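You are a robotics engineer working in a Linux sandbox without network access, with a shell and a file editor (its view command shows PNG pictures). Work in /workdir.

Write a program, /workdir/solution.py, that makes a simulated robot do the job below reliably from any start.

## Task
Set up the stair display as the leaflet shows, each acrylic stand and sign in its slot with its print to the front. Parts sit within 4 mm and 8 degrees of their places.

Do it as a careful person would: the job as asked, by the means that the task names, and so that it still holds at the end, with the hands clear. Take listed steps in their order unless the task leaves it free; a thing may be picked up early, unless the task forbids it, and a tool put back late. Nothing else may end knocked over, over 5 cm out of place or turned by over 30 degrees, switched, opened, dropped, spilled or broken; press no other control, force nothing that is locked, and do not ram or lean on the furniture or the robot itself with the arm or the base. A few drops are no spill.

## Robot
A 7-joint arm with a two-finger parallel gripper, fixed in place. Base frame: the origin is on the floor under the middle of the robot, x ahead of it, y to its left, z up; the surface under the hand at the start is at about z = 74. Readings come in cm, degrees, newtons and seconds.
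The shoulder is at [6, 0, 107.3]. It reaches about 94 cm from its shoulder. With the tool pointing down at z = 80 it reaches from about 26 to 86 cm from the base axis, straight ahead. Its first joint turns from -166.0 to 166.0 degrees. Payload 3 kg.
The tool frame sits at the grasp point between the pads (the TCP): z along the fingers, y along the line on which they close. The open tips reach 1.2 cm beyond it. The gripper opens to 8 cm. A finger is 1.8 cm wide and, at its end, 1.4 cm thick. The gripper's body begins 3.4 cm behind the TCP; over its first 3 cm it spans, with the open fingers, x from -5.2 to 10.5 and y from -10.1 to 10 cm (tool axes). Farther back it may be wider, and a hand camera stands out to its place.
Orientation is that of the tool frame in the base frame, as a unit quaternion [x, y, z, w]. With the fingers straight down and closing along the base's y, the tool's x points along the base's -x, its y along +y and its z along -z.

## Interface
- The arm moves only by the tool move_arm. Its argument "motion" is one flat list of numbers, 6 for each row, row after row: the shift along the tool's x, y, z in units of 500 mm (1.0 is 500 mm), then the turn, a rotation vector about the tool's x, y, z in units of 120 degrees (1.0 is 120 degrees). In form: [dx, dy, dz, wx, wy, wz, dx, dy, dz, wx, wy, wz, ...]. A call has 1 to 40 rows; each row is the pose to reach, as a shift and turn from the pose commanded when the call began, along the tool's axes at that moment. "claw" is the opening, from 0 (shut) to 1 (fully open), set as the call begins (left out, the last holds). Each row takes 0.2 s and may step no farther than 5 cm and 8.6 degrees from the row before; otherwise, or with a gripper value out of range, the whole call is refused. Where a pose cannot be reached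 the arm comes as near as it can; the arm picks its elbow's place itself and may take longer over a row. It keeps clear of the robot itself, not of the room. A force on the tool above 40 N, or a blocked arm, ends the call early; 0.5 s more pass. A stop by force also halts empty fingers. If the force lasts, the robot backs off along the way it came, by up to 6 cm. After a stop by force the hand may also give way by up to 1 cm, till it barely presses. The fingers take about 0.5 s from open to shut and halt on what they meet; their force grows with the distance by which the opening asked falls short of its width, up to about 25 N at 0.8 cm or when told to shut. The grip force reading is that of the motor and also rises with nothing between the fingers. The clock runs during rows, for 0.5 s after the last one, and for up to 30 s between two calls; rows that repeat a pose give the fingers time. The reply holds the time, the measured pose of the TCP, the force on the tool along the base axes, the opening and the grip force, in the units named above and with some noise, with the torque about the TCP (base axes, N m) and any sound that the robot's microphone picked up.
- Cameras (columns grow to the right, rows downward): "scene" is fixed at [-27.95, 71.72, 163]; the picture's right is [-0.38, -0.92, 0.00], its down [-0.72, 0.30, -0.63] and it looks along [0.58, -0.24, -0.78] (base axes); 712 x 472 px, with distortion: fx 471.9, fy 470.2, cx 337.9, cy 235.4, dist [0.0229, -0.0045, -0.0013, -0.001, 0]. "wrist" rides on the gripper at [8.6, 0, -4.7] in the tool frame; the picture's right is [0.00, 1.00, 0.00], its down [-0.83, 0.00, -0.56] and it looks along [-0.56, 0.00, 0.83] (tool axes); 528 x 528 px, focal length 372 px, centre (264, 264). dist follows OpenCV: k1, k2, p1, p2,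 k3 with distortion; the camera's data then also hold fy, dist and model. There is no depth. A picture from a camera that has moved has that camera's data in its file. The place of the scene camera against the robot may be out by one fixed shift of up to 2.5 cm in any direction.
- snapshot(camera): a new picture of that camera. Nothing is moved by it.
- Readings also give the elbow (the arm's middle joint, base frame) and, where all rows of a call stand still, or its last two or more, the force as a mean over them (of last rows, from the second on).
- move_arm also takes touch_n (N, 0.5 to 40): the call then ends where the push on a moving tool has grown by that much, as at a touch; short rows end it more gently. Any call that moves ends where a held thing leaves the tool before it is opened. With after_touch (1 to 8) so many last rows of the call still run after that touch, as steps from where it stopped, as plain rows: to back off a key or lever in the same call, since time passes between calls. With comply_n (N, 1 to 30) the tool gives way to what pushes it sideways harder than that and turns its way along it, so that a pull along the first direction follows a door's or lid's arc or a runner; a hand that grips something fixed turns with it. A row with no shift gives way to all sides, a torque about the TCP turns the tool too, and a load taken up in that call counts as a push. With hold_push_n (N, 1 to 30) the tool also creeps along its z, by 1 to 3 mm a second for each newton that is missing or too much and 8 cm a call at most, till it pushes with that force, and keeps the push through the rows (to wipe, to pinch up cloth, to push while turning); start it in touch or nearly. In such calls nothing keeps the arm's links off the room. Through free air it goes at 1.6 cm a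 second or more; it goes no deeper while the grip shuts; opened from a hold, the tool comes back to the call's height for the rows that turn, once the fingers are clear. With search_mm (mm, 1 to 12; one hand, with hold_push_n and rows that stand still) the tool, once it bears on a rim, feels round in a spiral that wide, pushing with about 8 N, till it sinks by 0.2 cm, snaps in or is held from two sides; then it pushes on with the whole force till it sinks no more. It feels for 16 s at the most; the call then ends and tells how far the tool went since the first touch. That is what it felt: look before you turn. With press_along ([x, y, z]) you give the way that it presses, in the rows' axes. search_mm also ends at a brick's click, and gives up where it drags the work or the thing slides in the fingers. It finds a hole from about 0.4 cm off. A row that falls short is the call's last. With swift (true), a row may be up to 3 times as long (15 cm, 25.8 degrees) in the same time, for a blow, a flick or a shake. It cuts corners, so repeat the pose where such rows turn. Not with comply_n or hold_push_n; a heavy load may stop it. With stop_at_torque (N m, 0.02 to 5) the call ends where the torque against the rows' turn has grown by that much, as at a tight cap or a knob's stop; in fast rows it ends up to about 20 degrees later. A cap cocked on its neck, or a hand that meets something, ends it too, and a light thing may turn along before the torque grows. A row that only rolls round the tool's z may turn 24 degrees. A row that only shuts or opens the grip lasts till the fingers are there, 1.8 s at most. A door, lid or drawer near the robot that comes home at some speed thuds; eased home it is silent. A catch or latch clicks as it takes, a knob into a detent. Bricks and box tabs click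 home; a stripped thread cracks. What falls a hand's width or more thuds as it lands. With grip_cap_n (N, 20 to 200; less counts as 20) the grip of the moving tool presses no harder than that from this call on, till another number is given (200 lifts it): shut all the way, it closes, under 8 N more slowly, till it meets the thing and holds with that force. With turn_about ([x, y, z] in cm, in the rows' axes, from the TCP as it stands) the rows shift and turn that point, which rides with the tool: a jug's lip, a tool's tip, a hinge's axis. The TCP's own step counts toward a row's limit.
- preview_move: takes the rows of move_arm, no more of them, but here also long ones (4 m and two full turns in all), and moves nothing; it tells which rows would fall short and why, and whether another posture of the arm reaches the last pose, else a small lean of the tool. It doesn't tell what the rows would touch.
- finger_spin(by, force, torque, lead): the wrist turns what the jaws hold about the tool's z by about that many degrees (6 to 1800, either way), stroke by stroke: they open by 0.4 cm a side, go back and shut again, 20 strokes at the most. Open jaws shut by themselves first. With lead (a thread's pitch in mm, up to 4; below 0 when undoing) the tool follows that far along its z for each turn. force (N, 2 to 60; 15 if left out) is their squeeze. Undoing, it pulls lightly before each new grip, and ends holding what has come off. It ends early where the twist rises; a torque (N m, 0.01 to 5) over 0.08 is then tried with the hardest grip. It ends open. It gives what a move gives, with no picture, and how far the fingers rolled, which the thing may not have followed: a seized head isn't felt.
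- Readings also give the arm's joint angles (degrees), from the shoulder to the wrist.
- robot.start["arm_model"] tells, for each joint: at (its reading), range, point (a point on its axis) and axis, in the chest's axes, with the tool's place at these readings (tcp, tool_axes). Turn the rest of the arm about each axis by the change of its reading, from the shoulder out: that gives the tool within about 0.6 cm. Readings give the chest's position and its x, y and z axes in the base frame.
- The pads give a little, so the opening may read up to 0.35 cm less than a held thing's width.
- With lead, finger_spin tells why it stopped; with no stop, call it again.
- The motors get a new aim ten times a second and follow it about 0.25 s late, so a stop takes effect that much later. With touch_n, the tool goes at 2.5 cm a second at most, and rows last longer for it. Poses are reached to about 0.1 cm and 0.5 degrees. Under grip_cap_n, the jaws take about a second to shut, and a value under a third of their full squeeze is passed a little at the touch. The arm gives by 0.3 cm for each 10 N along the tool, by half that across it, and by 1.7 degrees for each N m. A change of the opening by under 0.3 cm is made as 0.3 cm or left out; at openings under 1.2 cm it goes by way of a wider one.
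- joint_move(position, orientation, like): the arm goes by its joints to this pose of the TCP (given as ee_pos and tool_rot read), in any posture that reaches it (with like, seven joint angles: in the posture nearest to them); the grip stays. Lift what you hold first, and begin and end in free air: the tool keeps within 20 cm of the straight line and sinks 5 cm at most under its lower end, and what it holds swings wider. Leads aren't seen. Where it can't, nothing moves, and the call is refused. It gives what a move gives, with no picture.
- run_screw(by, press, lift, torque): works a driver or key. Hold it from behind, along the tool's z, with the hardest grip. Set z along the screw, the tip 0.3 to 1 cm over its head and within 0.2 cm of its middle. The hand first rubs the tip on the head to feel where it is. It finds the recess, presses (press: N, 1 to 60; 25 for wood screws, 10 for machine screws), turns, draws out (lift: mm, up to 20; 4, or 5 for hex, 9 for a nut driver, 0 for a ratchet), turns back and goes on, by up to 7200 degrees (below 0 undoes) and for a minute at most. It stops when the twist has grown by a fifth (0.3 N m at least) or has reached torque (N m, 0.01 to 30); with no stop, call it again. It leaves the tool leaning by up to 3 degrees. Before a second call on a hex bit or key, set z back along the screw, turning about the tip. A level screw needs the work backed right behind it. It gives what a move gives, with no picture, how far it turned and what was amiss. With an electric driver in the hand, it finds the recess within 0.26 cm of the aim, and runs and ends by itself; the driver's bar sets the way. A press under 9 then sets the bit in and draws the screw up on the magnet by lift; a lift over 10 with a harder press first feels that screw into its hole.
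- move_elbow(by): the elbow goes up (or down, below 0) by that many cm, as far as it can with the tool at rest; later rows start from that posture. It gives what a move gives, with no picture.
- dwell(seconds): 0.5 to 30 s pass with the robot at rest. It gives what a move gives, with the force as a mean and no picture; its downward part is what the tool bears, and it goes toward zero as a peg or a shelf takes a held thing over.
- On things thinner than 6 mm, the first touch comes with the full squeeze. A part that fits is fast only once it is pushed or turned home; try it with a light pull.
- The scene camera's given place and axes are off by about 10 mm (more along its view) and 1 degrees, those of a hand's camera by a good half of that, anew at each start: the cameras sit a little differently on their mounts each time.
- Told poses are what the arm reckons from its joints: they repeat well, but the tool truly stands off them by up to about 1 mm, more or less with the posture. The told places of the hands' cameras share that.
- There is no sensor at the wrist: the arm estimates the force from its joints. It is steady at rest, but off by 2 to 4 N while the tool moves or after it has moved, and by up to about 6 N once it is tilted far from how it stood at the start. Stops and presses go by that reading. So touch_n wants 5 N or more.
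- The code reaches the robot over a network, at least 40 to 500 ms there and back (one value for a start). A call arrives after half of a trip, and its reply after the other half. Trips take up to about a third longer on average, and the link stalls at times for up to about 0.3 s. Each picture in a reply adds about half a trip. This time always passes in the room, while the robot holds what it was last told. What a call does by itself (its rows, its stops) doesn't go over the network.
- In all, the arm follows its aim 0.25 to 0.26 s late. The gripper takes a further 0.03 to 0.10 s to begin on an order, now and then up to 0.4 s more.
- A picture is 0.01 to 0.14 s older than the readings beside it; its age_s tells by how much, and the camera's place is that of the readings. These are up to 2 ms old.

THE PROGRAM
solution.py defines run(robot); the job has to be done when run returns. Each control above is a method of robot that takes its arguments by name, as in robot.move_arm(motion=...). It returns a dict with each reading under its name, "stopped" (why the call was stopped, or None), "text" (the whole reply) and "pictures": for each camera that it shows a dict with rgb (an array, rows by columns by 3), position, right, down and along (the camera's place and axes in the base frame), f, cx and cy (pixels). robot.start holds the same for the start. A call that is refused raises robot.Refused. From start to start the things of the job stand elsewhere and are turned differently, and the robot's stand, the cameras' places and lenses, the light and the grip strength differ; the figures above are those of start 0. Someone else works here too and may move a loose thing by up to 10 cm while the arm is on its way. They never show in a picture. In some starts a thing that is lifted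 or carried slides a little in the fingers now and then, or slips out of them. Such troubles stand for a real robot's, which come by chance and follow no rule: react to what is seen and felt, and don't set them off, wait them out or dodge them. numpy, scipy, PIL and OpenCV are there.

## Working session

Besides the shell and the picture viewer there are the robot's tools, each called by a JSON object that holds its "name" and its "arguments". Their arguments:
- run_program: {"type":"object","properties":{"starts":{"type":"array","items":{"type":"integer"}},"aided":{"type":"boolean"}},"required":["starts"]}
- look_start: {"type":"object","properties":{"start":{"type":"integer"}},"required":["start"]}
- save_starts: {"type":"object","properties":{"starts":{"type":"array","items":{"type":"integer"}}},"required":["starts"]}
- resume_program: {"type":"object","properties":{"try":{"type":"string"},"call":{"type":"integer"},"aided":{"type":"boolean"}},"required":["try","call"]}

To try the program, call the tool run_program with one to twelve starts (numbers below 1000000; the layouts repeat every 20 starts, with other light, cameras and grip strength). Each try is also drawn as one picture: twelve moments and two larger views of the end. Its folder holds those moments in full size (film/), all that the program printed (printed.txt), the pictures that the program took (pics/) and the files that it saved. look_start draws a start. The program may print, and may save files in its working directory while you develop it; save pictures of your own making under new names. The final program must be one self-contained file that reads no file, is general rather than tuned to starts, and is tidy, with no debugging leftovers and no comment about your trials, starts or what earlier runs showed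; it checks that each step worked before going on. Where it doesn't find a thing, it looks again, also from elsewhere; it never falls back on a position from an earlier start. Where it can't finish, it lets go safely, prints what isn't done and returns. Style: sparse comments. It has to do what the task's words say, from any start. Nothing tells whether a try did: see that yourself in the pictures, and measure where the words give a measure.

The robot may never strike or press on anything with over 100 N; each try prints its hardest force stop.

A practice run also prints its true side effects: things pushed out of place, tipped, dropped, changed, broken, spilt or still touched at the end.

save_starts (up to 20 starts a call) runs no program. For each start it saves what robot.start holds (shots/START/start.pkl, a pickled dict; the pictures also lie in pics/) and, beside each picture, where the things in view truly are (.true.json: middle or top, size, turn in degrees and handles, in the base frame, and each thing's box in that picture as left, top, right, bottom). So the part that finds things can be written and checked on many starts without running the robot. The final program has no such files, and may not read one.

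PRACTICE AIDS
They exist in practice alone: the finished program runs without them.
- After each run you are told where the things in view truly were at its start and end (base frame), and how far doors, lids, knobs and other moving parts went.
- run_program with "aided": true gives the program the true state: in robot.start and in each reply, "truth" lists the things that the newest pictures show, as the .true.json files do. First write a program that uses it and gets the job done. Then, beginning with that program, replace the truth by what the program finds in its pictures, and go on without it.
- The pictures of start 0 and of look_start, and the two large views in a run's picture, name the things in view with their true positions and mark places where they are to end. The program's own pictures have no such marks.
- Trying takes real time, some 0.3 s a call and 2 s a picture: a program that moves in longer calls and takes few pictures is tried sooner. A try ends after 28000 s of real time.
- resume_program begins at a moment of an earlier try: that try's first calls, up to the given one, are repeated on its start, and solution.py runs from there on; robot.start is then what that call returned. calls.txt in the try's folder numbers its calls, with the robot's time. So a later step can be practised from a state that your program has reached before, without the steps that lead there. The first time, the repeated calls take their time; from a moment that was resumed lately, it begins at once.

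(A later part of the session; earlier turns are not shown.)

```bash
cd /workdir && cat dev/src/10_core.py dev/src/15_parts.py dev/src/20_vision.py
```

```text
"""Sets up the stair display as its leaflet shows. Lengths are in cm, poses are 4x4 matrices."""
import copy
import itertools
from collections import namedtuple

import cv2
import numpy as np
from scipy.ndimage import gaussian_filter1d, maximum_filter, maximum_filter1d
from scipy.optimize import least_squares, linear_sum_assignment
from scipy.spatial import ConvexHull, cKDTree
from scipy.spatial.transform import Rotation

TABLE = 74.0
X, Y, Z = np.eye(3)


# ---------------------------------------------------------------- geometry

def rot(v):
    return cv2.Rodrigues(np.asarray(v, float))[0]


def rotvec(R):
    return Rotation.from_matrix(R[:3, :3]).as_rotvec()


def pose(p=(0, 0, 0), R=np.eye(3)):
    T = np.eye(4)
    T[:3, :3], T[:3, 3] = R, p
    return T


def shift(x, y, z):
    return pose((x, y, z))


def turn(axis, degrees):
    return pose(R=rot(np.radians(degrees) * np.asarray(axis)))


def inv(T):
    return pose(-T[:3, 3] @ T[:3, :3], T[:3, :3].T)


def apply(T, points):
    return points @ T[:3, :3].T + T[:3, 3]


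def unit(v):
    return v / np.maximum(np.linalg.norm(v, axis=-1, keepdims=True), 1e-9)


def apart(A, B):
    """Distance and angle (degrees) between two poses."""
    return np.linalg.norm(A[:3, 3] - B[:3, 3]), np.degrees(np.linalg.norm(rotvec(inv(A) @ B)))


def blend(A, B, t):
    return pose(A[:3, 3] + t * (B[:3, 3] - A[:3, 3]), A[:3, :3] @ rot(t * rotvec(inv(A) @ B)))


def heading(T):
    return np.degrees(np.arctan2(T[1, 0], T[0, 0]))


def level(T, z):
    return shift(T[0, 3], T[1, 3], z) @ turn(Z, heading(T))


def rectangle(w, h, x=0.0, y=0.0):
    return np.array([(-w, -h), (w, -h), (w, h), (-w, h)]) / 2 + (x, y)


def prism(polygon, half):
    return np.array([(x, y, z) for z in (-half, half) for x, y in polygon])


def box_corners(box):
    return np.array(list(itertools.product(*np.reshape(box, (3, 2)))), float)


def planes_of(corners):
    return np.unique(ConvexHull(corners).equations.round(5), axis=0)


def ray_entry(planes, origin, rays):
    """Where origin + t * ray enters a convex solid; inf for a miss."""
    rate = rays @ planes[:, :3].T
    t = -(planes[:, :3] @ origin + planes[:, 3]) / np.where(abs(rate) < 1e-9, 1e-9, rate)
    enter = np.where(rate <= -1e-9, t, 0).max(1)
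    leave = np.where(rate > -1e-9, t, np.inf).min(1)
    return np.where(enter < leave, enter, np.inf)


class Shape:
    """A union of convex pieces, with points on its edges and faces. Slots open in its top."""

    def __init__(self, pieces, slots=(), step=.3):
        self.pieces = [planes_of(p) for p in pieces]
        self.corners = np.vstack(pieces)
        self.low, self.high = self.corners.min(0), self.corners.max(0)
        self.middle = (self.low + self.high) / 2
        self.radius = np.linalg.norm(self.high - self.low) / 2
        edges, points, faces = [], [self.corners], []
        for k, corners in enumerate(pieces):
            hull = ConvexHull(corners)
            for i, near in enumerate(hull.neighbors):
                a, b, c = corners[hull.simplices[i]]
                points.append(self.spread(a, b, c, 1.6 * step))
                faces.append((a, b, c, hull.equations[i, :3]))
                for j in near[near > i]:
                    n, m = hull.equations[[i, j], :3]
                    if n @ m < .9999:
                        ends = corners[np.intersect1d(hull.simplices[i], hull.simplices[j])]
                        edges += [e for e in self.edge(*ends, n, m, step) if self.distance(e[0][None], k)[0] > .02]
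        self.edges = np.array(edges)
        self.points = np.vstack(points + [self.edges[:, 0]])
        self.points = self.points[np.unique((self.points / (.7 * step)).round(), axis=0, return_index=True)[1]]
        self.skin = self.scatter(np.array(faces), 160)
        rims = [np.c_[s, np.full(4, self.high[2])] for s in slots]
        self.rims = np.reshape([e for r in rims for a, b in zip(r, np.roll(r, -1, 0))
                                for e in self.edge(a, b, Z, np.cross(Z, unit(b - a)), .7 * step, .1)], (-1, 4, 3))

    @staticmethod
    def edge(a, b, n, m, step, margin=0.0):
        way = unit(b - a)
        a, b = a + margin * way, b - margin * way
        count = max(2, round(np.linalg.norm(b - a) / step))
        return [(a + (b - a) * (i + .5) / count, way, n, m) for i in range(count)]

    @staticmethod
    def spread(a, b, c, step):
        n = int(max(np.linalg.norm(b - a), np.linalg.norm(c - a)) / step) + 1
        u, v = np.mgrid[:n + 1, :n + 1].reshape(2, -1, 1) / n
        return (a + u * (b - a) + v * (c - a))[(u + v <= 1)[:, 0]]

    def scatter(self, faces, count):
        """Points spread evenly over the outer faces, with their normals."""
        area = np.cumsum(np.linalg.norm(np.cross(faces[:, 1] - faces[:, 0], faces[:, 2] - faces[:, 0]), axis=1))
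        i = np.arange(count) + .5
        a, b, c, n = faces[np.searchsorted(area, area[-1] * i / count)].transpose(1, 0, 2)
        u, v = np.sqrt(i * .7549 % 1)[:, None], (i * .5698 % 1)[:, None]
        points = a + u * (b - a) + u * v * (c - b)
        return np.stack([points, n], 1)[self.distance(points + .02 * n) > 0]

    def distance(self, points, skip=None):
        found = [(points @ p[:, :3].T + p[:, 3]).max(1) for k, p in enumerate(self.pieces) if k != skip]
        return np.min(found, axis=0) if found else np.full(len(points), np.inf)

    def entry(self, origin, rays):
        return np.min([ray_entry(p, origin, rays) for p in self.pieces], axis=0)


class Body:
    def __init__(self, name, shape, paints, T=None):
        self.name, self.shape, self.paints, self.T = name, shape, paints, T
        self.host = self.seat = None
        self.doubts = 0.0

    def sit(self, seat):
        self.seat, self.host, self.T = seat, seat.host, seat.T

    @property
    def root(self):
        return self.host.root if self.host else self

    @property
    def middle(self):
        return apply(self.T, self.shape.middle)

    @property
    def corners(self):
        return apply(self.T, self.shape.corners)

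    def at(self, T):
        return Body(self.name, self.shape, self.paints, T)


# ---------------------------------------------------------------- the parts
# Flat parts have x across, y up and z out of the printed face; blocks and shelves have z up.

UPRIGHT = turn(X, 90)


def tongue(x, y0, y1, width, half, taper=.25, bevel=.15):
    """A tab from y0 to its chamfered end at y1."""
    waist = y1 + taper * np.sign(y0 - y1)
    return np.array([(x + sx * (width / 2 - cut), y, sz * (half - cut)) for sx in (-1, 1) for sz in (-1, 1)
                     for y, cut in ((y0, 0), (waist, 0), (y1, bevel))])


def block(w, d, h, slots, step=.5):
    return Shape([box_corners((-w / 2, w / 2, -d / 2, d / 2, -h, 0))], slots, step)


def stand(right, left=None):
    outline = [(1.8, 1), *right, *[(-x, y) for x, y in (left or right)], (-1.8, 1)]
    return Shape([prism(outline, .25), tongue(0, 1, 0, 2, .25)], step=.2)


STEPS = ((-5.2, 3.1), (0.0, 6.7), (5.2, 10.3))
TRAY_SLOTS = [(x, y) for y in (-10.5, -3, 4.5) for x in (-8, 0, 8)]
BASE = block(27, 20, 2.2, [rectangle(.9, 15.7, x, 1.4) for x in (-10.8, 10.8)] + [rectangle(10.09, .55, 0, -8.5)])
TRAY = block(23, 28, 2.0, [])
RACK = block(20, 10, 2.2, [])
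SHELF = block(25.6, 4.4, 1.0, [rectangle(.92, 2.11, x) for x in (-10.8, 10.8)]
              + [rectangle(2.09, .55, x) for x in (-6.4, 0, 6.4)], .4)
PANEL = Shape([prism(rectangle(5.2, h, x, h / 2), .4) for x, h in STEPS]
              + [tongue(x, h, h + .9, 2, .4) for x, h in STEPS], step=.35)
PLATE = Shape([tongue(0, 4, 0, 10, .25)], step=.25)
STANDS = {
    "cloud": stand([(2.36, 3.22), (2.24, 3.84), (.97, 5.05), (.3, 5.35)]),
    "star": stand([(2.29, 4.35), (.15, 5.96)]),
    "fish": stand([(2.38, 2.65), (2.36, 4.78), (.16, 5.35)], [(2.28, 3.55), (2.12, 4.33), (1.47, 5.05), (.66, 5.35)]),
    "cat": stand([(2.06, 3.6), (1.79, 5.84), (1.58, 6.0)]),
    "rabbit": stand([(2.07, 3.7), (1.92, 4.16), (1.14, 6.26), (.81, 6.48)]),
    "bear": stand([(2.05, 3.58), (1.98, 5.03), (1.77, 5.47), (1.26, 5.68)]),
    "frog": stand([(2.05, 3.58), (1.98, 5.0), (1.77, 5.45), (1.2, 5.7)]),
    "price": stand([(2.38, 1), (2.38, 5.38)]),
    "bird": stand([(2.06, 3.66), (1.88, 4.43), (1.25, 5.06), (.4, 5.36)]),
}
LEAFLET = Shape([prism(rectangle(42, 29.7, 0, 14.85), .1)], step=.8)

# The outer side and the end of each fingertip, as the wrist camera sees them with the hand open.
TIPS = Shape([box_corners((-.88, .88, y, y + 1.18, -.3, .99)) for y in (-5.43, 4.25)], step=.08)
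TIPS.edges = np.array([e for e in TIPS.edges if e[0, 0] > .87 and (abs(e[0, 1]) > 5.42 or e[0, 2] > .98)])

# The leaflet's rows from the front to the back, each from left to right.
ROWS = (("frog", "price", "bird"), ("cat", "rabbit", "bear"), ("cloud", "star", "fish"))


# ---------------------------------------------------------------- vision

# Colours as log(red / green), log(blue / green), their spread, and the least brightness.
PAINTS = {
    "wood": (.20, -.29, .09, 45), "table": (-.19, .17, .12, 25), "teal": (-.23, -.08, .08, 60),
    "pink": (.16, .01, .08, 65), "white": (.01, -.06, .09, 85), "navy": (-.05, .50, .20, 10),
    "black": (.0, -.05, .20, 5), "bear": (.40, -.43, .08, 35), "star": (1.25, -.19, .3, 50),
    "cat": (.56, -1.08, .22, 60), "fish": (.33, .44, .14, 45), "frog": (-.43, -.58, .16, 40),
    "cloud": (-.45, .30, .09, 50), "bird": (.20, -1.17, .22, 60), "rabbit": (.50, .08, .12, 60),
    "price": (.05, -.08, .12, 60),
}

Fit = namedtuple("Fit", "move quality count first matches")


class View:
    """One picture with the camera's pose and the hand as it stood."""

    def __init__(self, picture, mount=np.eye(4), balance=np.ones(3)):
        self.told = pose(picture["position"], np.array([picture[k] for k in ("right", "down", "along")]).T)
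        self.told[:3, :3] = Rotation.from_matrix(self.told[:3, :3]).as_matrix()
        self.camera = self.told @ mount
        self.rgb = picture["rgb"].astype(np.float32) * np.float32(balance)
        self.f, self.centre = picture["f"], np.array([picture["cx"], picture["cy"]]) - .5
        self.tool, self.hand = None, []

    @property
    def eye(self):
        return self.camera[:3, 3]

    def local(self, points):
        return (points - self.eye) @ self.camera[:3, :3]

    def project(self, points):
        c = self.local(points)
        return self.f * c[..., :2] / np.maximum(c[..., 2:], .1) + self.centre

    def rays(self, pixels):
        return np.c_[(pixels - self.centre) / self.f, np.ones(len(pixels))] @ self.camera[:3, :3].T

    def within(self, pixels, margin=0):
        return ((pixels >= margin) & (pixels <= np.array(self.rgb.shape[1::-1]) - 1 - margin)).all(-1)

    def colours(self, pixels):
        pixels = np.float32(pixels)
        return cv2.remap(self.rgb, pixels[..., 0], pixels[..., 1], cv2.INTER_LINEAR, borderMode=cv2.BORDER_REPLICATE)

    def depth(self, body, rays):
        """How far along the view each ray meets a body."""
        way = body.middle - self.eye
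        near = np.linalg.norm(np.cross(unit(rays), way), axis=1) < body.shape.radius
        found = np.full(len(rays), np.inf)
        if near.any():
            found[near] = body.shape.entry(apply(inv(body.T), self.eye), rays[near] @ body.T[:3, :3])
        return found


def likeness(rgb, paints):
    """From 0 to 1, how well colours match any of the paints."""
    log = np.log(rgb + 6)
    u, v, light = log[..., 0] - log[..., 1], log[..., 2] - log[..., 1], rgb.max(-1)
    return np.max([np.clip(3 * light / least - 2, 0, 1) / (1 + (((u - a) ** 2 + (v - b) ** 2) / (1.5 * s) ** 2) ** 2)
                   for a, b, s, least in (PAINTS[p] for p in paints)], axis=0)


def visible_edges(view, body, others):
    """Points on a body's outline and slot rims that a view shows, with their outward normals in the picture."""
    eye = apply(inv(body.T), view.eye)
    edges, rims = body.shape.edges, body.shape.rims
    sight = eye - edges[:, 0]
    edges = edges[(sight * edges[:, 2]).sum(1) * (sight * edges[:, 3]).sum(1) < 0]
    rims = rims[unit(eye - rims[:, 0])[:, 2] > .35]
    is_rim = np.arange(len(edges) + len(rims)) >= len(edges)
    outward = np.vstack([edges[:, 2] + edges[:, 3], rims[:, 3]]) @ body.T[:3, :3].T
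    edges = np.concatenate([edges, rims])
    points = apply(body.T, edges[:, 0])
    pixels, depth = view.project(points), view.local(points)[:, 2]
    way = view.project(points + .01 * edges[:, 1] @ body.T[:3, :3].T) - pixels
    normals = unit(way[:, ::-1] * (1, -1))
    normals *= np.sign(((view.project(points + .01 * outward) - pixels) * normals).sum(1, keepdims=True))
    keep = view.within(pixels, 5) & (depth > 3) & (np.linalg.norm(way, axis=1) * depth > .003 * view.f)
    points, pixels, normals, depth, is_rim = (a[keep] for a in (points, pixels, normals, depth, is_rim))
    outer, inner = view.rays(pixels + 3 * normals), view.rays(pixels - 3 * normals)
    keep = is_rim | np.isinf(view.depth(body, outer))
    for other in (*others, *view.hand):
        out, in_ = view.depth(other, np.vstack([outer, inner])).reshape(2, -1)
        keep &= np.minimum(out, in_ + .3) > depth - .05
        if other.paints[0] == body.paints[0]:
            keep &= is_rim | np.isinf(out)
    return points[keep], normals[keep], is_rim[keep]


def edge_scores(view, paints, points, normals, is_rim, reach):
    """Along each normal, in half pixels: how much each place looks like the body's edge, and its exact offset."""
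    offsets = np.arange(-reach - 3, reach + 3.1, .5)
    pixels = view.project(points)[:, None] + offsets[:, None] * normals[:, None]
    across = normals[:, None, ::-1] * (1, -1)
    rgb = sum(view.colours(pixels + k * across) for k in (-1, 0, 1)) / 3
    change = np.linalg.norm(gaussian_filter1d(rgb, 1.2, axis=1, order=1), axis=2)
    like, light = likeness(rgb, paints), rgb.sum(2)
    before, here, after = change[:, 5:-7], change[:, 6:-6], change[:, 7:-5]
    inside, outside = np.maximum(like[:, 2:-10], like[:, :-12]), np.minimum(like[:, 10:-2], like[:, 12:])
    darker = np.clip(6 * (1 - light[:, 9:-3] / (light[:, 3:-9] + 1)), 0, 1)
    score = (here > before) * (here >= after) * here ** 2 / (here ** 2 + 9) * (.15 + .85 * inside)
    score *= np.where(is_rim[:, None], darker, 1 - .65 * outside) * view.within(pixels[:, 6:-6], 1)
    exact = offsets[6:-6] + .25 * (after - before) / np.maximum(2 * here - before - after, 1e-6)
    return score, exact


def rates(view, points, normals, frame):
    """Pixels that each edge moves along its normal for small shifts and turns in a frame."""
    c = view.local(points)
    pull = (np.c_[normals, -(normals * c[:, :2]).sum(1) / c[:, 2]] * view.f / c[:, 2:]) @ view.camera[:3, :3].T
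    return np.c_[pull @ frame[:3, :3], np.cross(points - frame[:3, 3], pull) @ frame[:3, :3]]


def best_step(score, J, sigma, now):
    """Random search for the step that lays most edges on edges of the picture."""
    random = np.random.default_rng(0)
    pick = random.permutation(len(J))[:300]
    score, J, rows = score[pick], J[pick], np.arange(len(pick))
    best, width = np.zeros((1, 6)), 1.0
    spread = 2 * np.sqrt(((J * sigma) ** 2).sum(1).mean())
    for count in (1500, 600, 500, 400):
        blur = max(1.5, spread * width / 5)
        table = gaussian_filter1d(maximum_filter1d(score, 2 * int(blur) + 1, axis=1), blur / 1.5, axis=1)
        table = np.pad(table, ((0, 0), (1, 1)))
        steps = best[random.integers(len(best), size=count)] + random.normal(size=(count, 6)) * sigma * width
        steps = np.vstack([best, steps])
        index = np.clip((2 * steps @ J.T + table.shape[1] / 2).astype(int), 0, table.shape[1] - 1)
        value = table[rows, index].mean(1) - .004 * (((steps + now) / sigma) ** 2).sum(1)
        best, width = steps[np.argsort(-value)[:8]], width * .4
    return best[0]


def fit(bodies, views, others, frame, sigma):
    """The rigid move, likely within sigma (cm, degrees, in a frame), that lays bodies on their pictures."""
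    sigma = np.maximum(np.r_[sigma[:3], np.radians(sigma[3:])], 1e-4)
    now, move = np.zeros(6), np.eye(4)
    for stage in ("search", "search", "settle", "settle"):
        moved = [b.at(move @ b.T) for b in bodies]
        centre = move @ frame
        found = [(v, b, *visible_edges(v, b, [*others, *(m for m in moved if m is not b)]))
                 for v in views for b in moved]
        found = [f for f in found if len(f[2])]
        if sum(len(f[2]) for f in found) < 6:
            return Fit(np.eye(4), 0.0, 0, 0.0, [])
        J = np.vstack([rates(v, p, n, centre) for v, _, p, n, _ in found])
        width = sigma * (.4 if now.any() else 1)
        reach = int(np.clip(2.5 * np.sqrt(((J * width) ** 2).sum(1).max()), 4, 60)) if stage == "search" else 4
        score, exact = map(np.vstack, zip(*[edge_scores(v, b.paints, p, n, r, reach) for v, b, p, n, r in found]))
        step = best_step(score, J, width, now * width / sigma) if stage == "search" else np.zeros(6)
        rows = np.arange(len(J))
        for tolerance in (1.5, 1.0, .7):
            fitness = score / (1 + ((exact - (J @ step)[:, None]) / tolerance) ** 2) ** 2
            column = fitness.argmax(1)
            weight, offset = fitness[rows, column], exact[rows, column]
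            offset = np.where(weight > 0, offset, 0)
            A = J.T * weight * min(4, 150 * len(views) / len(J))
            step = np.linalg.solve(A @ J + np.diag(sigma ** -2), A @ offset - now * sigma ** -2)
        now = now + step
        move = frame @ pose(now[:3], rot(now[3:])) @ inv(frame)
    quality = score[rows, column] * np.exp(-((offset - J @ step) / 1.3) ** 2)
    cuts = np.cumsum([len(f[2]) for f in found])[:-1]
    matches = [(v, p, n, (v.project(p) * n).sum(1) + o, q, centre)
               for (v, _, p, n, _), o, q in zip(found, np.split(offset, cuts), np.split(quality, cuts))]
    first = np.concatenate([np.full(len(f[2]), f[1] is moved[0]) for f in found])
    return Fit(move, quality.mean(), len(J), quality[first].sum() / max(first.sum(), 20), matches)


def calibrate(base, views, mount, doubt):
    """The camera's true place on its mount and the base's pose, from views of the base and the fingertips."""
    of_base, of_tips = [], []
    for v in views:
        v.camera = v.told @ mount
        found = fit([base], [v], [], base.T, doubt * np.array([.8, .8, .8, 1, 1, 1.5]))
        of_base += found.matches if found.quality > .45 else []
        bare = copy.copy(v)
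        bare.hand = []
        tips = Body("tips", TIPS, ("black", "white"), v.tool)
        found = fit([tips], [bare], [], v.tool, doubt * np.array([.4, .4, .4, .7, .7, .7]))
        of_tips += [(v, *m[1:]) for m in found.matches if found.quality > .55]
    start = level(base.T, TABLE + 2.2)

    def residuals(x):
        T = start @ pose(x[6:9], rot(x[9] * Z))
        out = [x[:3] / .7, x[3:6] / .012, x[6:] / (5, 5, .08, 1)]
        for v in views:
            v.camera = v.told @ pose(x[:3], rot(x[3:6]))
        for matches, weight in ((of_base, .2), (of_tips, .3)):
            for v, points, normals, offsets, quality, frame in matches:
                points = apply((T if matches is of_base else v.tool) @ inv(frame), points)
                out.append(((v.project(points) * normals).sum(1) - offsets) * quality * weight)
        return np.concatenate(out)

    x = np.r_[mount[:3, 3], rotvec(mount), np.zeros(4)]
    for scale in (1, .2):
        x = least_squares(residuals, x, loss="soft_l1", f_scale=scale, x_scale="jac").x
    residuals(x)
    return pose(x[:3], rot(x[3:6])), start @ pose(x[6:9], rot(x[9] * Z))


def face_colours(body, view, others, points):
    """Colours at those points of a body that a view shows."""
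    points = apply(body.T, points)
    pixels, depth = view.project(points), view.local(points)[:, 2]
    rays = view.rays(pixels)
    seen = view.within(pixels, 2) & (depth > 2)
    for other in (*others, *view.hand):
        seen &= view.depth(other, rays) > depth - .1
    return view.colours(pixels[None])[0][seen]


def printed_share(body, views, others, side):
    """The share of one face that is not of the part's own colour; None if that face is not seen."""
    low, high = body.shape.low, body.shape.high
    x, y = np.meshgrid(np.linspace(.55 * low[0], .55 * high[0], 14), np.linspace(1.5, .8 * high[1], 12))
    points = np.c_[x.ravel(), y.ravel(), np.full(x.size, side * high[2])]
    colours = [face_colours(body, v, others, points) for v in views
               if side * unit(v.eye - body.middle) @ body.T[:3, 2] > .3]
    if sum(map(len, colours)) < 40:
        return None
    return np.mean(likeness(np.vstack(colours), body.paints[:1]) < .2)


class Evidence:
    """Where a view shows a lost part's colours that no known thing accounts for."""

    def __init__(self, view, paints, others):
        self.view = view
        size = view.rgb.shape[0] // 3
        rays = view.rays(np.mgrid[:size, :size].reshape(2, -1).T[:, ::-1] * 3 + 1.0)
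        self.depth, alike = np.full(len(rays), 999.0), np.zeros(len(rays), bool)
        for body in (*others, *view.hand):
            depth = view.depth(body, rays)
            alike = np.where(depth < self.depth, body in view.hand or body.paints[0] == paints[0], alike)
            self.depth = np.minimum(self.depth, depth)
        self.depth = self.depth.reshape(size, size)
        like = likeness(cv2.resize(view.rgb, (size, size), interpolation=cv2.INTER_AREA), paints)
        self.value = np.where(maximum_filter(alike.reshape(size, size), 3), np.minimum(like - .45, 0), like - .45)

    def at(self, points, value=None):
        c = self.view.local(points)
        pixels = self.view.f * c[..., :2] / np.maximum(c[..., 2:], .1) + self.view.centre
        u, v = np.moveaxis(np.clip(pixels / 3, 0, len(self.depth) - 1).astype(int), -1, 0)
        seen = self.view.within(pixels) & (c[..., 2] < self.depth[v, u] + .6)
        return (self.value if value is None else value)[v, u] * seen


def seeds(evidence, centre, reach):
    """Places in space where the views agree that something unaccounted for is."""
    grid = np.mgrid[-reach:reach:.6, -reach:reach:.6, .3:15:.6].reshape(3, -1).T + (*centre[:2], TABLE)
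    votes = np.array([e.at(grid, cv2.GaussianBlur(np.maximum(e.value, 0), (0, 0), 3)) for e in evidence])
    votes = np.sqrt(votes).sum(0) - .5 * np.sqrt(votes).max(0)
    found = []
    while len(found) < 3 and votes.max() > .25:
        found.append(grid[votes.argmax()])
        votes[np.linalg.norm(grid - found[-1], axis=1) < 5] = 0
    return found


def silhouette_search(shape, evidence, places, levels):
    """Poses in which a shape covers most evidence, by a random search from flat and from leaning poses."""
    random = np.random.default_rng(1)
    points, normals = shape.skin[:, 0] - shape.middle, shape.skin[:, 1]

    def value(p, R):
        world, facing = points @ R.transpose(0, 2, 1) + p[:, None], normals @ R.transpose(0, 2, 1)
        total = sum((e.at(world) * np.maximum(facing @ unit(e.view.eye - p)[..., None], 0)[..., 0]).mean(1)
                    for e in evidence)
        return total - .1 * np.maximum(TABLE - .1 - world[..., 2].min(1), 0)

    n = 4000
    R = Rotation.random(n, random).as_matrix()
    R[::2] = Rotation.from_euler("yz", np.c_[np.pi * random.integers(2, size=n), 7 * random.random(n)][::2]).as_matrix()
    p = np.array(places)[random.integers(len(places), size=n)]
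    p -= np.einsum("nij,nj->ni", R, .6 * points[random.integers(len(points), size=n)])
    p[::2, 2] = levels[abs(p[::2, 2:] + random.normal(size=(n // 2, 1)) - levels).argmin(1)] + np.ptp(shape.corners[:, 2]) / 2
    best = value(p, R)
    for keep, width in [(120, 1), (120, .8), (60, .7), (60, .5), (40, .5), (40, .35), (30, .3), (30, .2), (30, .15), (30, .1)]:
        order = np.argsort(-best)[:keep]
        p, R, best = p[order], R[order], best[order]
        spin = random.normal(size=(keep * 25, 3)) * width * (1.2 / shape.radius + .1)
        step = random.normal(size=(keep * 25, 3)) * width * .8
        spin[::2, :2] = step[::2, 2] = 0
        q, Q = np.repeat(p, 25, 0) + step, Rotation.from_rotvec(spin).as_matrix() @ np.repeat(R, 25, 0)
        tried = value(q, Q).reshape(keep, 25)
        pick, better = tried.argmax(1) + 25 * np.arange(keep), tried.max(1) > best
        p[better], R[better], best[better] = q[pick][better], Q[pick][better], tried.max(1)[better]
    found = []
    for i in np.argsort(-best):
        T = pose(p[i], R[i])
        if best[i] > max(.03, .6 * best.max()) and all(d > 1 or w > 15 for d, w in (apart(T, F) for F, _ in found)):
            found.append((T, best[i]))
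    return [(T @ shift(*-shape.middle), score) for T, score in found[:8]]


class Chart:
    """The pictures laid flat on a level plane, two cells to the centimetre."""

    def __init__(self, views, z, low, high):
        self.low, self.z = np.asarray(low, float), z
        grid = np.stack(np.meshgrid(*[np.arange(a, b, .5) for a, b in zip(low, high)], [z], indexing="ij"), -1)[:, :, 0]
        self.layers = []
        for view in views:
            pixels = view.project(grid)
            seen = view.within(pixels, 2) & (view.local(grid)[..., 2] > 5)
            rays = view.rays(pixels[seen])
            seen[seen] = np.all([np.isinf(view.depth(b, rays)) for b in view.hand] + [np.ones(len(rays))], axis=0)
            self.layers.append((view.colours(pixels), seen))
        self.count = sum(seen for _, seen in self.layers)

    def of(self, *paints):
        total = sum(likeness(rgb, paints) * seen for rgb, seen in self.layers)
        return np.float32(total / np.maximum(self.count, 1))

    def without(self, *paints):
        return np.float32(self.count > 0) - self.of(*paints)

    def free_of(self, bodies):
        free = np.ones(self.count.shape, np.float32)
        for body in bodies:
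            outline = cv2.convexHull(np.int32(2 * (body.corners[:, :2] - self.low))[:, ::-1].copy())
            cv2.fillConvexPoly(free, outline, 0)
        return free

    def match(self, tests, count, spacing, turns=180):
        """Best poses for a pattern: each test is a map with boxes, and holes in them, where it should be high."""
        u = np.stack(np.mgrid[-26:26.1:.5, -26:26.1:.5], -1)
        best, angle = np.zeros((2, *self.count.shape))
        for a in range(0, turns, 4):
            v = u @ rot(np.radians(a) * Z)[:2, :2]
            value = 1.0
            for image, *boxes in tests:
                inside = [(abs(v - (x, y)) <= (w / 2, h / 2)).all(-1) for w, h, x, y in boxes]
                kernel = np.float32(inside[0] & ~inside[-1] if len(inside) > 1 else inside[0])
                value = value * cv2.filter2D(image, -1, kernel / kernel.sum(), borderType=cv2.BORDER_CONSTANT)
            angle[value > best] = a
            best = np.maximum(best, value)
        peaks = np.argwhere((best == maximum_filter(best, int(4 * spacing) + 1)) & (best > .25))
        peaks = sorted(map(tuple, peaks), key=lambda c: -best[c])[:count]
        return [shift(*(self.low + .5 * np.array(c)), self.z) @ turn(Z, angle[c]) for c in peaks]

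    def blocks(self, shape, inside, outside, count):
        w, d = (shape.high - shape.low)[:2]
        return self.match([(inside, (w, d, 0, 0)), (outside, (w + 2.6, d + 2.6, 0, 0), (w + .6, d + .6, 0, 0))],
                          count, min(3, d / 3))
```

```bash
cd /workdir && cat dev/src/30_arm.py dev/src/40_grasp.py dev/src/50_world.py
```

```text
# ---------------------------------------------------------------- arm

SHOULDER = np.array([6.0, 0.0, 107.3])
DOWN = turn(Y, 180)


def posture(tools):
    """Elbow-up posture for tool poses: shoulder-wrist distance, joints 6 and 7, wrist and elbow."""
    x, y, z = tools[:, :3, 0], tools[:, :3, 1], tools[:, :3, 2]
    flange = tools[:, :3, 3] - 20.7 * z - SHOULDER
    forearm = unit(flange * (1, 1, 0))
    side = np.cross(Z, forearm)
    for _ in range(4):
        out = unit(forearm - z * (forearm * z).sum(1, keepdims=True))
        out *= np.where((np.cross(out, z) * side).sum(1, keepdims=True) < -.8, -1, 1)
        wrist = flange - 8.8 * out
        span = np.linalg.norm(wrist, axis=1)
        level = unit(wrist * (1, 1, 0))
        rise = np.arcsin(wrist[:, 2] / span)
        bend = np.arccos(np.clip((span ** 2 + 39.28 ** 2 - 32.66 ** 2) / (2 * 39.28 * span), -1, 1))
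        pitch = (rise - bend - .212)[:, None]
        forearm = level * np.cos(pitch) + Z * np.sin(pitch)
    q6 = np.degrees(np.arctan2((forearm * out).sum(1), (forearm * z).sum(1)))
    q7 = (np.degrees(np.arctan2((out * y).sum(1), -(out * x).sum(1))) + 225) % 360 - 225
    return span, q6, q7, wrist + SHOULDER, forearm


def strain(tools):
    """How awkward tool poses are for the arm; inf where they are out of reach."""
    span, q6, q7 = posture(tools)[:3]
    spare = np.minimum(q7 + 209, 119 - q7)
    cost = (np.clip(span - 67, 0, None) / 4) ** 2 + (np.clip(25 - spare, 0, None) / 20) ** 2
    cost += (np.clip(30 - q6, 0, None) / 25) ** 2
    return np.where((span < 71.2) & (span > 27) & (spare > 4) & (q6 > 3) & (q6 < 165), cost, np.inf)


def to_polar(T, q7=None):
    """Bearing, radius, height, lean (two angles) and twist of a tool pose."""
    d = T[:3, 3] - SHOULDER
    bearing = np.arctan2(d[1], d[0])
    R = rot(-bearing * Z) @ T[:3, :3] @ DOWN[:3, :3]
    lean = unit(np.cross(Z, R[:, 2])) * np.arccos(np.clip(R[2, 2], -1, 1))
    R = rot(-lean) @ R
    near = -np.radians(posture(T[None])[2][0] if q7 is None else q7)
    twist = (np.arctan2(R[1, 0], R[0, 0]) - near + np.pi) % (2 * np.pi) - np.pi + near
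    return np.array([bearing, np.hypot(d[0], d[1]), T[2, 3], lean[0], lean[1], twist])


def from_polar(c):
    R = rot(c[0] * Z)
    return pose(R @ (c[1], 0, 0) + (SHOULDER[0], SHOULDER[1], c[2]),
                R @ rot((c[3], c[4], 0)) @ rot(c[5] * Z) @ DOWN[:3, :3])


def swing(A, B, q7=None):
    """Closely spaced poses from A to B, round the robot and within the range of its last joint."""
    a, b = to_polar(A, q7), to_polar(B)
    d = abs(b - a)
    n = int(max(d[0] * max(a[1], b[1]) + d[1], d[2], 20 * np.linalg.norm(d[3:]))) + 2
    return [from_polar(a + (b - a) * t) for t in np.linspace(0, 1, n)]


def paced(path, step, sink, angle=7.0):
    """Rows along a path, at most step (sink when going down) and angle apart, easing in and out."""
    cost = [0.0]
    for A, B in zip(path, path[1:]):
        d, w = apart(A, B)
        cost.append(cost[-1] + max(d / step, (A[2, 3] - B[2, 3]) / sink, w / angle, 1e-6))
    n = int(np.ceil(cost[-1] + 1))
    pace = np.ones(n)
    pace[[0, -1]] = .5
    at = np.interp(np.cumsum(pace) / pace.sum() * cost[-1], cost, range(len(path)))
    return [blend(path[i], path[i + 1], t - i) for t in at for i in [min(int(t), len(path) - 2)]]


class Arm:
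    def __init__(self, robot):
        self.robot = robot
        self.read(robot.start)
        self.aim = self.tool.copy()

    def read(self, reply):
        self.tool = pose(reply["ee_pos"], Rotation.from_quat(reply["tool_rot"]).as_matrix())
        self.gap = reply["finger_gap"]
        self.force = np.array(reply["contact_force"], float)
        self.joints = np.array(reply["joint angles"], float)
        self.stopped = reply.get("stopped")

    def rows(self, poses):
        steps = [inv(self.aim) @ T for T in poses]
        return [float(v) for D in steps for v in (*D[:3, 3] / 50, *np.degrees(rotvec(D)) / 120)]

    def run(self, poses, gap=None, **options):
        """Goes through the poses; True if the last one was reached."""
        if gap is not None:
            options["claw"] = float(np.clip(gap / 8, 0, 1))
        for i in range(0, len(poses), 40):
            chunk = poses[i:i + 40]
            self.read(self.robot.move_arm(motion=self.rows(chunk), **options))
            d, w = apart(chunk[-1], self.tool)
            if self.stopped or d > .8 or w > 3:
                self.aim = self.tool.copy()
                return False
            # The commanded pose is never told; the readings scatter round it.
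            self.aim = blend(chunk[-1], self.tool, .3 if d < .2 and w < .8 else .9)
        return True

    def grip(self, gap):
        self.run([self.aim] * 3, gap)
        return self.gap

    def can_follow(self, poses):
        picks = np.unique(np.linspace(0, len(poses) - 1, 30).round().astype(int))
        try:
            reply = self.robot.preview_move(motion=self.rows([poses[i] for i in picks]))
        except self.robot.Refused:
            return True
        return "fall short" not in reply["text"]


# ---------------------------------------------------------------- the hand and its grips

def finger_boxes(gap):
    g = gap / 2
    return [(-.9, .9, g, g + 1.45, -.7, 1.2), (-1, 1, g, g + 2, -1.6, -.7), (-1.05, 1.05, g, g + 2.6, -3.4, -1.6)]


def hand_boxes(gap):
    """The hand's half with y above zero: fingers, palm, motor, camera, its stalk and the wrist."""
    y = max(9.3, 6.1 + gap / 2)
    return np.array(finger_boxes(gap) + [
        (-1.8, 1.8, -y, y, -4.8, -3.35), (-2.3, 2.3, -y, y, -12, -4.8), (-4.2, 0, -1.8, 1.8, -9, -3.65),
        (-5.3, 0, -1.8, 1.8, -9, -4.35), (6.7, 10.6, -1.8, 1.8, -7.4, -3.35), (0, 9, -1.2, 1.2, -11, -5.5),
        (-5, 5, -5, 5, -30, -10)]).reshape(-1, 3, 2)


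def hand_points(gap):
    points = np.vstack([np.stack(np.meshgrid(*[np.linspace(a, b, int((b - a) / 2.5) + 2) for a, b in box]), -1)
                        .reshape(-1, 3) for box in hand_boxes(gap)])
    return np.vstack([points, points * (1, -1, 1)])


FINGER = Shape([box_corners(b) for b in finger_boxes(0)], step=1.0)


def forearm_balls(tools):
    wrist, way = posture(tools)[3:]
    return np.stack([wrist - way * d for d in (0, 9, 18)], 1)


def clearance(tools, gaps, points, support=TABLE):
    """Room between hand poses and points, up to 1 cm. Fingertips may come down to the support's height."""
    room = np.ones(len(tools))
    for i, (T, gap, balls) in enumerate(zip(tools, gaps, forearm_balls(tools))):
        boxes = hand_boxes(gap)
        middle, half = boxes.mean(2), (boxes[..., 1] - boxes[..., 0]) / 2
        lowest = T[2, 3] + middle @ (T[2, 0], -abs(T[2, 1]), T[2, 2]) - half @ abs(T[2, :3])
        if lowest[0] < TABLE - .1:
            room[i] = 0
            continue
        room[i] = min(1, lowest[1:].min() - TABLE, balls[:, 2].min() - 7 - TABLE)
        near = points[points[:, 2] > min(lowest.min(), balls[:, 2].min() - 7) - 1]
        if len(near) and room[i] > 0:
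            if balls[:, 2].min() - 8 < near[:, 2].max():
                room[i] = min(room[i], np.sqrt(((near[::4, None] - balls) ** 2).sum(2).min()) - 7)
            p = (near - T[:3, 3]) @ T[:3, :3]
            p[:, 1] = abs(p[:, 1])
            keep = (p[:, 2] < 2.2) & (p[:, 1] < 11) & (p[:, 0] > -6.3) & (p[:, 0] < 11.6)
            d = np.linalg.norm(np.maximum(abs(p[keep, None] - middle) - half, 0), axis=2)
            d[near[keep, 2] < support + .12, 0] = 1
            room[i] = min(room[i], d.min(initial=1))
    return room


Grip = namedtuple("Grip", "tool width cost flat")


def pinch(tcp, way, across, width, cost, flat=False):
    return [Grip(pose(tcp, np.array([np.cross(y, way), y, way]).T), width, cost, flat) for y in (across, -across)]


def face_grips(shape, centre, angles, overlaps, cost=0.0):
    """Grips on the two faces, coming in over the outline toward a point of it."""
    grips = []
    for angle in angles:
        way = rot(np.radians(angle) * Z) @ -Y
        rim = centre + way * (shape.entry(centre - 30 * way, way[None])[0] - 30)
        for overlap in overlaps:
            grips += pinch(rim + way * (overlap - 1.2), way, Z, shape.high[2] - shape.low[2],
                           cost + (max(2.2 - overlap, 0) / .8) ** 2 + (angle / 60) ** 2 * (abs(angle) < 60))
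    return grips


def edge_grips(site, width, tilts, depths, cost):
    """Grips across an upright part's width, with the site that far behind the fingertips."""
    ways = [rot(np.radians(tilt) * X) @ -Y for tilt in tilts]
    return [g for way in ways for depth in depths
            for g in pinch(site + way * (depth - 1.2), way, X, width, cost + (max(1.3 - depth, 0) / .7) ** 2)]


def flat_grips(shape, site, across, width, tilts, cost, sides=(1, -1), lift=.07):
    """Grips across a part that lies on a face, with the fingertips just off what it lies on."""
    pad = np.mgrid[-.88:.89:.11, -.6:1.21:.1].reshape(2, -1).T
    half, along = (shape.high[2] - shape.low[2]) / 2, np.cross(across, Z)
    grips = []
    for side, tilt in itertools.product(sides, tilts):
        way = rot(np.radians(tilt) * across) @ (-side * Z)
        points = pad @ np.array([np.cross(across, way), way])
        height = side * points[:, 2] - (side * points[:, 2]).min() + lift
        touching = points[height < 2 * half].mean(0)
        rise = lift - half - (side * points[:, 2]).min()
        grips += pinch(site - along * (touching @ along) + side * rise * Z, way, across, width, cost, True)
    return grips


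def both(*angles):
    return sorted({a * s for a in angles for s in (1, -1)})


def stand_grips(shape):
    right, left = (shape.corners[shape.corners[:, 0] * s > (shape.corners[:, 0] * s).max() - .03] for s in (1, -1))
    shorter = min((right, left), key=lambda side: np.ptp(side[:, 1]))
    site = np.array([shape.middle[0], shorter[:, 1].mean(), 0])
    width = shape.high[0] - shape.low[0]
    depths = (.6, .95, 1.3)
    if np.ptp(shorter[:, 1]) > 2:
        site[1], depths = shorter[:, 1].max(), (1.1, 1.4, 1.8, 2.3)
    grips = face_grips(shape, 3.6 * Y, both(0, 15, 30, 45, 75), (1.0, 1.25, 1.5, 1.8, 2.2, 2.7))
    grips += edge_grips(site, width, both(0, 8, 15, 24, 35, 45), depths, 1.0)
    site[1] = min(site[1], 4.35)
    return grips + flat_grips(shape, site, X, width, both(0, 15, 25, 35, 40, 45, 50), 1.5)


LYING = both(0, 15, 25, 35, 42, 48)
GRIPS = {shape: stand_grips(shape) for shape in STANDS.values()}
GRIPS[PANEL] = (face_grips(PANEL, np.array([5.2, 8, 0]), both(0, 15, 30, 45), (2.4, 3.2, 3.9))
                + face_grips(PANEL, np.array([0, 4, 0]), (0, 15, 30, 45), (1.8, 2.6), .3)
                + edge_grips(np.array([5.2, 10.3, 0]), 5.2, both(0, 10, 20, 27, 34, 41, 48), (1.6, 2.0, 2.4), .7)
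                + flat_grips(PANEL, np.array([5.2, 8.7, 0]), X, 5.2, LYING, 1.5)
                + flat_grips(PANEL, np.array([0, 3.8, 0]), Y, 7.6, both(0, 20), 2.5)
                + flat_grips(PANEL, np.array([-5.2, 2.0, 0]), Y, 4.0, both(0, 20), 3.0))
GRIPS[SHELF] = [g for x in (0, -3.2, 3.2, -7, 7) for g in flat_grips(
    SHELF, np.array([x, 0, -.5]), Y, 4.4, both(0, 12, 25, 38), (x / 4) ** 2, lift=.14)]
GRIPS[SHELF] += [g for s in (1, -1) for tilt in both(0, 25) for way in [rot(np.radians(tilt) * Z) @ (s * Y)]
                 for g in pinch(np.array([3.2, -1.4 * s, -.5]), way, Z, 1.0, 2.0)]
GRIPS[PLATE] = (face_grips(PLATE, 2 * Y, both(0, 15, 180), (.9, 1.05, 1.2, 1.4, 1.7, 2.2))
                + [g for x in (-1, 1) for g in face_grips(PLATE, np.array([3.2 * x, 2.2, 0]),
                                                          [-x * a for a in (0, 35, 45, 55, 90)], (1.2, 1.7, 2.4), 1)]
                + [g for x in (-3.8, 0, 3.8) for g in flat_grips(PLATE, np.array([x, 2, 0]), Y, 4.0, LYING, 1.5)])


# ---------------------------------------------------------------- what stands where, and what to do next

class Seat(namedtuple("Seat", "slot proper host local depth")):
    """A place for a part: in a slot of that depth, or lying on the table."""

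    @property
    def T(self):
        return self.local if self.host is None else self.host.T @ self.local


Step = namedtuple("Step", "cost part grip seat release")


class World:
    def __init__(self):
        self.base = Body("base", BASE, ("wood",))
        self.tray = Body("tray", TRAY, ("wood",))
        self.rack = Body("rack", RACK, ("wood",))
        self.leaflet = Body("leaflet", LEAFLET, ("white",))
        self.panels = [Body("side panel", PANEL, ("pink",)) for _ in range(2)]
        self.shelves = [Body("shelf", SHELF, ("teal",)) for _ in range(3)]
        self.stands = [Body(name, shape, ("white", name)) for name, shape in STANDS.items()]
        self.plate = Body("name plate", PLATE, ("navy",))
        self.parts = [*self.panels, *self.shelves, *self.stands, self.plate]
        self.bodies = [self.base, self.tray, self.rack, self.leaflet, *self.parts]
        self.bare = np.zeros((0, 2))

    def known(self, *without):
        return [b for b in self.bodies if b.T is not None and b not in without]

    def group(self, body):
        """A body and all that rides on it."""
        return [body] + [r for b in self.known() if b.host is body for r in self.group(b)]

    def move(self, body, move):
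        for b in self.group(body):
            b.T = move @ b.T

    def holder(self, slot):
        return next((p for p in self.parts if p.seat and p.seat.slot == slot), None)

    def points(self, *without):
        return np.vstack([np.zeros((0, 3))] + [apply(b.T, b.shape.points) for b in self.known(*without)])

    def seats(self, part):
        """The slots that are free for a part, in every way that it goes in."""
        def ways(slot, host, T, depth, final=False):
            return [Seat(slot, final and not a, host, T @ turn(Z, a) @ UPRIGHT, depth) for a in (0, 180)]

        seats = []
        if part.shape is PANEL:
            for s in (-1, 1):
                seats += ways(("groove", s), self.base, shift(10.8 * s, 1.4, -1.2) @ turn(Z, 90), 1.2, True)
                seats += ways(("rack", s), self.rack, shift(0, 3 * s, -1.2), 1.2)
        elif part.shape is SHELF:
            seats = [Seat(("step", k), True, self.base, shift(0, 1.4 + y, h - .2) @ turn(Z, a), .9)
                     for k, (y, h) in enumerate(STEPS) for a in (0, 180)]
        elif part.shape is PLATE:
            seats = ways("front", self.base, shift(0, -8.5, -1.2), 1.2, True)
            seats += ways("tray", self.tray, shift(0, 11.75, -1), 1.0)
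            seats += [s._replace(proper=False, local=s.local @ shift(0, 5, 0) @ turn(Z, a) @ shift(0, -2, 0))
                      for s in seats for a in (90, -90)]
        else:
            for k, (x, y) in enumerate(TRAY_SLOTS):
                seats += ways(("tray", k), self.tray, shift(x, y, -1), 1.0)
            for k, j in itertools.product(range(3), range(3)):
                shelf = self.holder(("step", k))
                if shelf:
                    way = round(shelf.T[:3, 0] @ self.base.T[:3, 0])
                    T = turn(Z, 90 - 90 * way) @ shift(6.4 * (j - 1), 0, -1)
                    seats += ways(("shelf", k, j), shelf, T, 1.0, ROWS[k][j] == part.name)
        return [s for s in seats if s.host.T is not None and self.holder(s.slot) in (None, part)]

    def table_seats(self, part):
        """Ways to lay a part on the freest spots of the table."""
        points = self.points(part)[::5, :2]
        room = cKDTree(points).query(self.bare)[0]
        radius = np.linalg.norm(self.bare - SHOULDER[:2], axis=1)
        value = np.minimum(room, 16) - .15 * abs(radius - 56) - .05 * np.linalg.norm(self.bare - part.middle[:2], axis=1)
        value[room < min(part.shape.radius + 2, 11)] = -np.inf
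        seats = []
        while len(seats) < 48 and len(value) and np.isfinite(value.max()):
            spot = self.bare[value.argmax()]
            value[np.linalg.norm(self.bare - spot, axis=1) < 14] = -np.inf
            for a, flip in itertools.product(range(0, 360, 45), (0, 180)):
                T = shift(*spot, TABLE + np.ptp(part.shape.corners[:, 2]) / 2) @ turn(Z, a) @ turn(Y, flip)
                T = T @ shift(*-part.shape.middle)
                if part.shape.distance(apply(inv(T), np.c_[points, np.full(len(points), TABLE + .2)])).min() > 1.5:
                    seats.append(Seat(None, False, None, T, 0.0))
        return seats

    def costs(self, part, T, points, wanted, limit=np.inf):
        """For each of a part's grips, the cost of having the hand on it at pose T."""
        grips = GRIPS[part.shape]
        tools = T @ np.array([g.tool for g in grips])
        tilt = np.degrees(np.arccos(np.clip(-tools[:, 2, 2], -1, 1)))
        cost = strain(tools) + (tilt / 45) ** 2 + 3 * np.clip(-tools[:, 2, 0] - .1, 0, 1) ** 2
        cost[(tilt > 62) | ~wanted | (cost > limit)] = np.inf
        check = np.flatnonzero(np.isfinite(cost))
        if len(check):
            points = points[np.linalg.norm(points[:, :2] - apply(T, part.shape.middle)[:2], axis=1) < 42]
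            room = clearance(tools[check], [max(1.3, grips[i].width + .55) for i in check], points,
                             apply(T, part.shape.corners)[:, 2].min())
            cost[check] += np.where(room > .1, (np.clip(.6 - room, 0, 1) / .28) ** 2, np.inf)
        return cost

    def releases(self, part, seat):
        """Poses, relative to the seat, in which a part may be let go to drop the rest of the way."""
        found = [(0.0, np.eye(4))]
        if seat.proper and part.shape not in (PANEL, SHELF):
            found.append((.8, shift(0, seat.depth - .6, 0)))
            found += [(1.5 + (lean / 7) ** 2, shift(0, seat.depth, 0) @ turn(X, lean) @ shift(0, -.5, 0))
                      for lean in ((0, 4, 7, 10) if part.shape is PLATE else (4,))]
        return found

    def steps(self, part, seats):
        """Ways to take a part straight to one of the seats, the best first."""
        grips, points = GRIPS[part.shape], self.points(part)
        start = np.array([g.cost for g in grips]) + part.doubts
        start = start + self.costs(part, part.T, points, np.isfinite(start))
        steps = []
        for seat in seats:
            for extra, release in self.releases(part, seat):
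                cost = start + extra + self.costs(part, seat.T @ release, points, np.isfinite(start))
                steps += [Step(cost[i], part, i, seat, release) for i in np.flatnonzero(np.isfinite(cost))]
        return sorted(steps, key=lambda s: s.cost)

    def detours(self, part, goals):
        """First steps of the ways to a goal on which the part is put down and gripped anew, the best first."""
        grips, points = GRIPS[part.shape], self.points(part)
        own = np.array([g.cost for g in grips]) + HOP
        every = np.ones(len(grips), bool)
        start = own + part.doubts + self.costs(part, part.T, points, every)
        if not np.isfinite(start).any():
            return []
        seats = [s for s in self.seats(part) if not s.proper and part.shape is not SHELF] + self.table_seats(part)
        seats = [s for s in seats if max(apart(s.T, part.T)) > 1]
        if not seats:
            return []
        table = np.array([self.costs(part, s.T, points, every) for s in seats])
        finish = np.min([extra + self.costs(part, s.T @ release, points, every)
                         for s in goals for extra, release in self.releases(part, s)], axis=0)
        for _ in range(4):
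            left = (table + own + finish).min(1)
            finish = np.minimum(finish, (table + left[:, None]).min(0))
        cost = start + table + left[:, None]
        order = [np.unravel_index(i, cost.shape) for i in np.argsort(cost, axis=None)[:200]]
        return [Step(cost[k, i], part, i, seats[k], np.eye(4)) for k, i in order if np.isfinite(cost[k, i])]


HOP = 5.0
```

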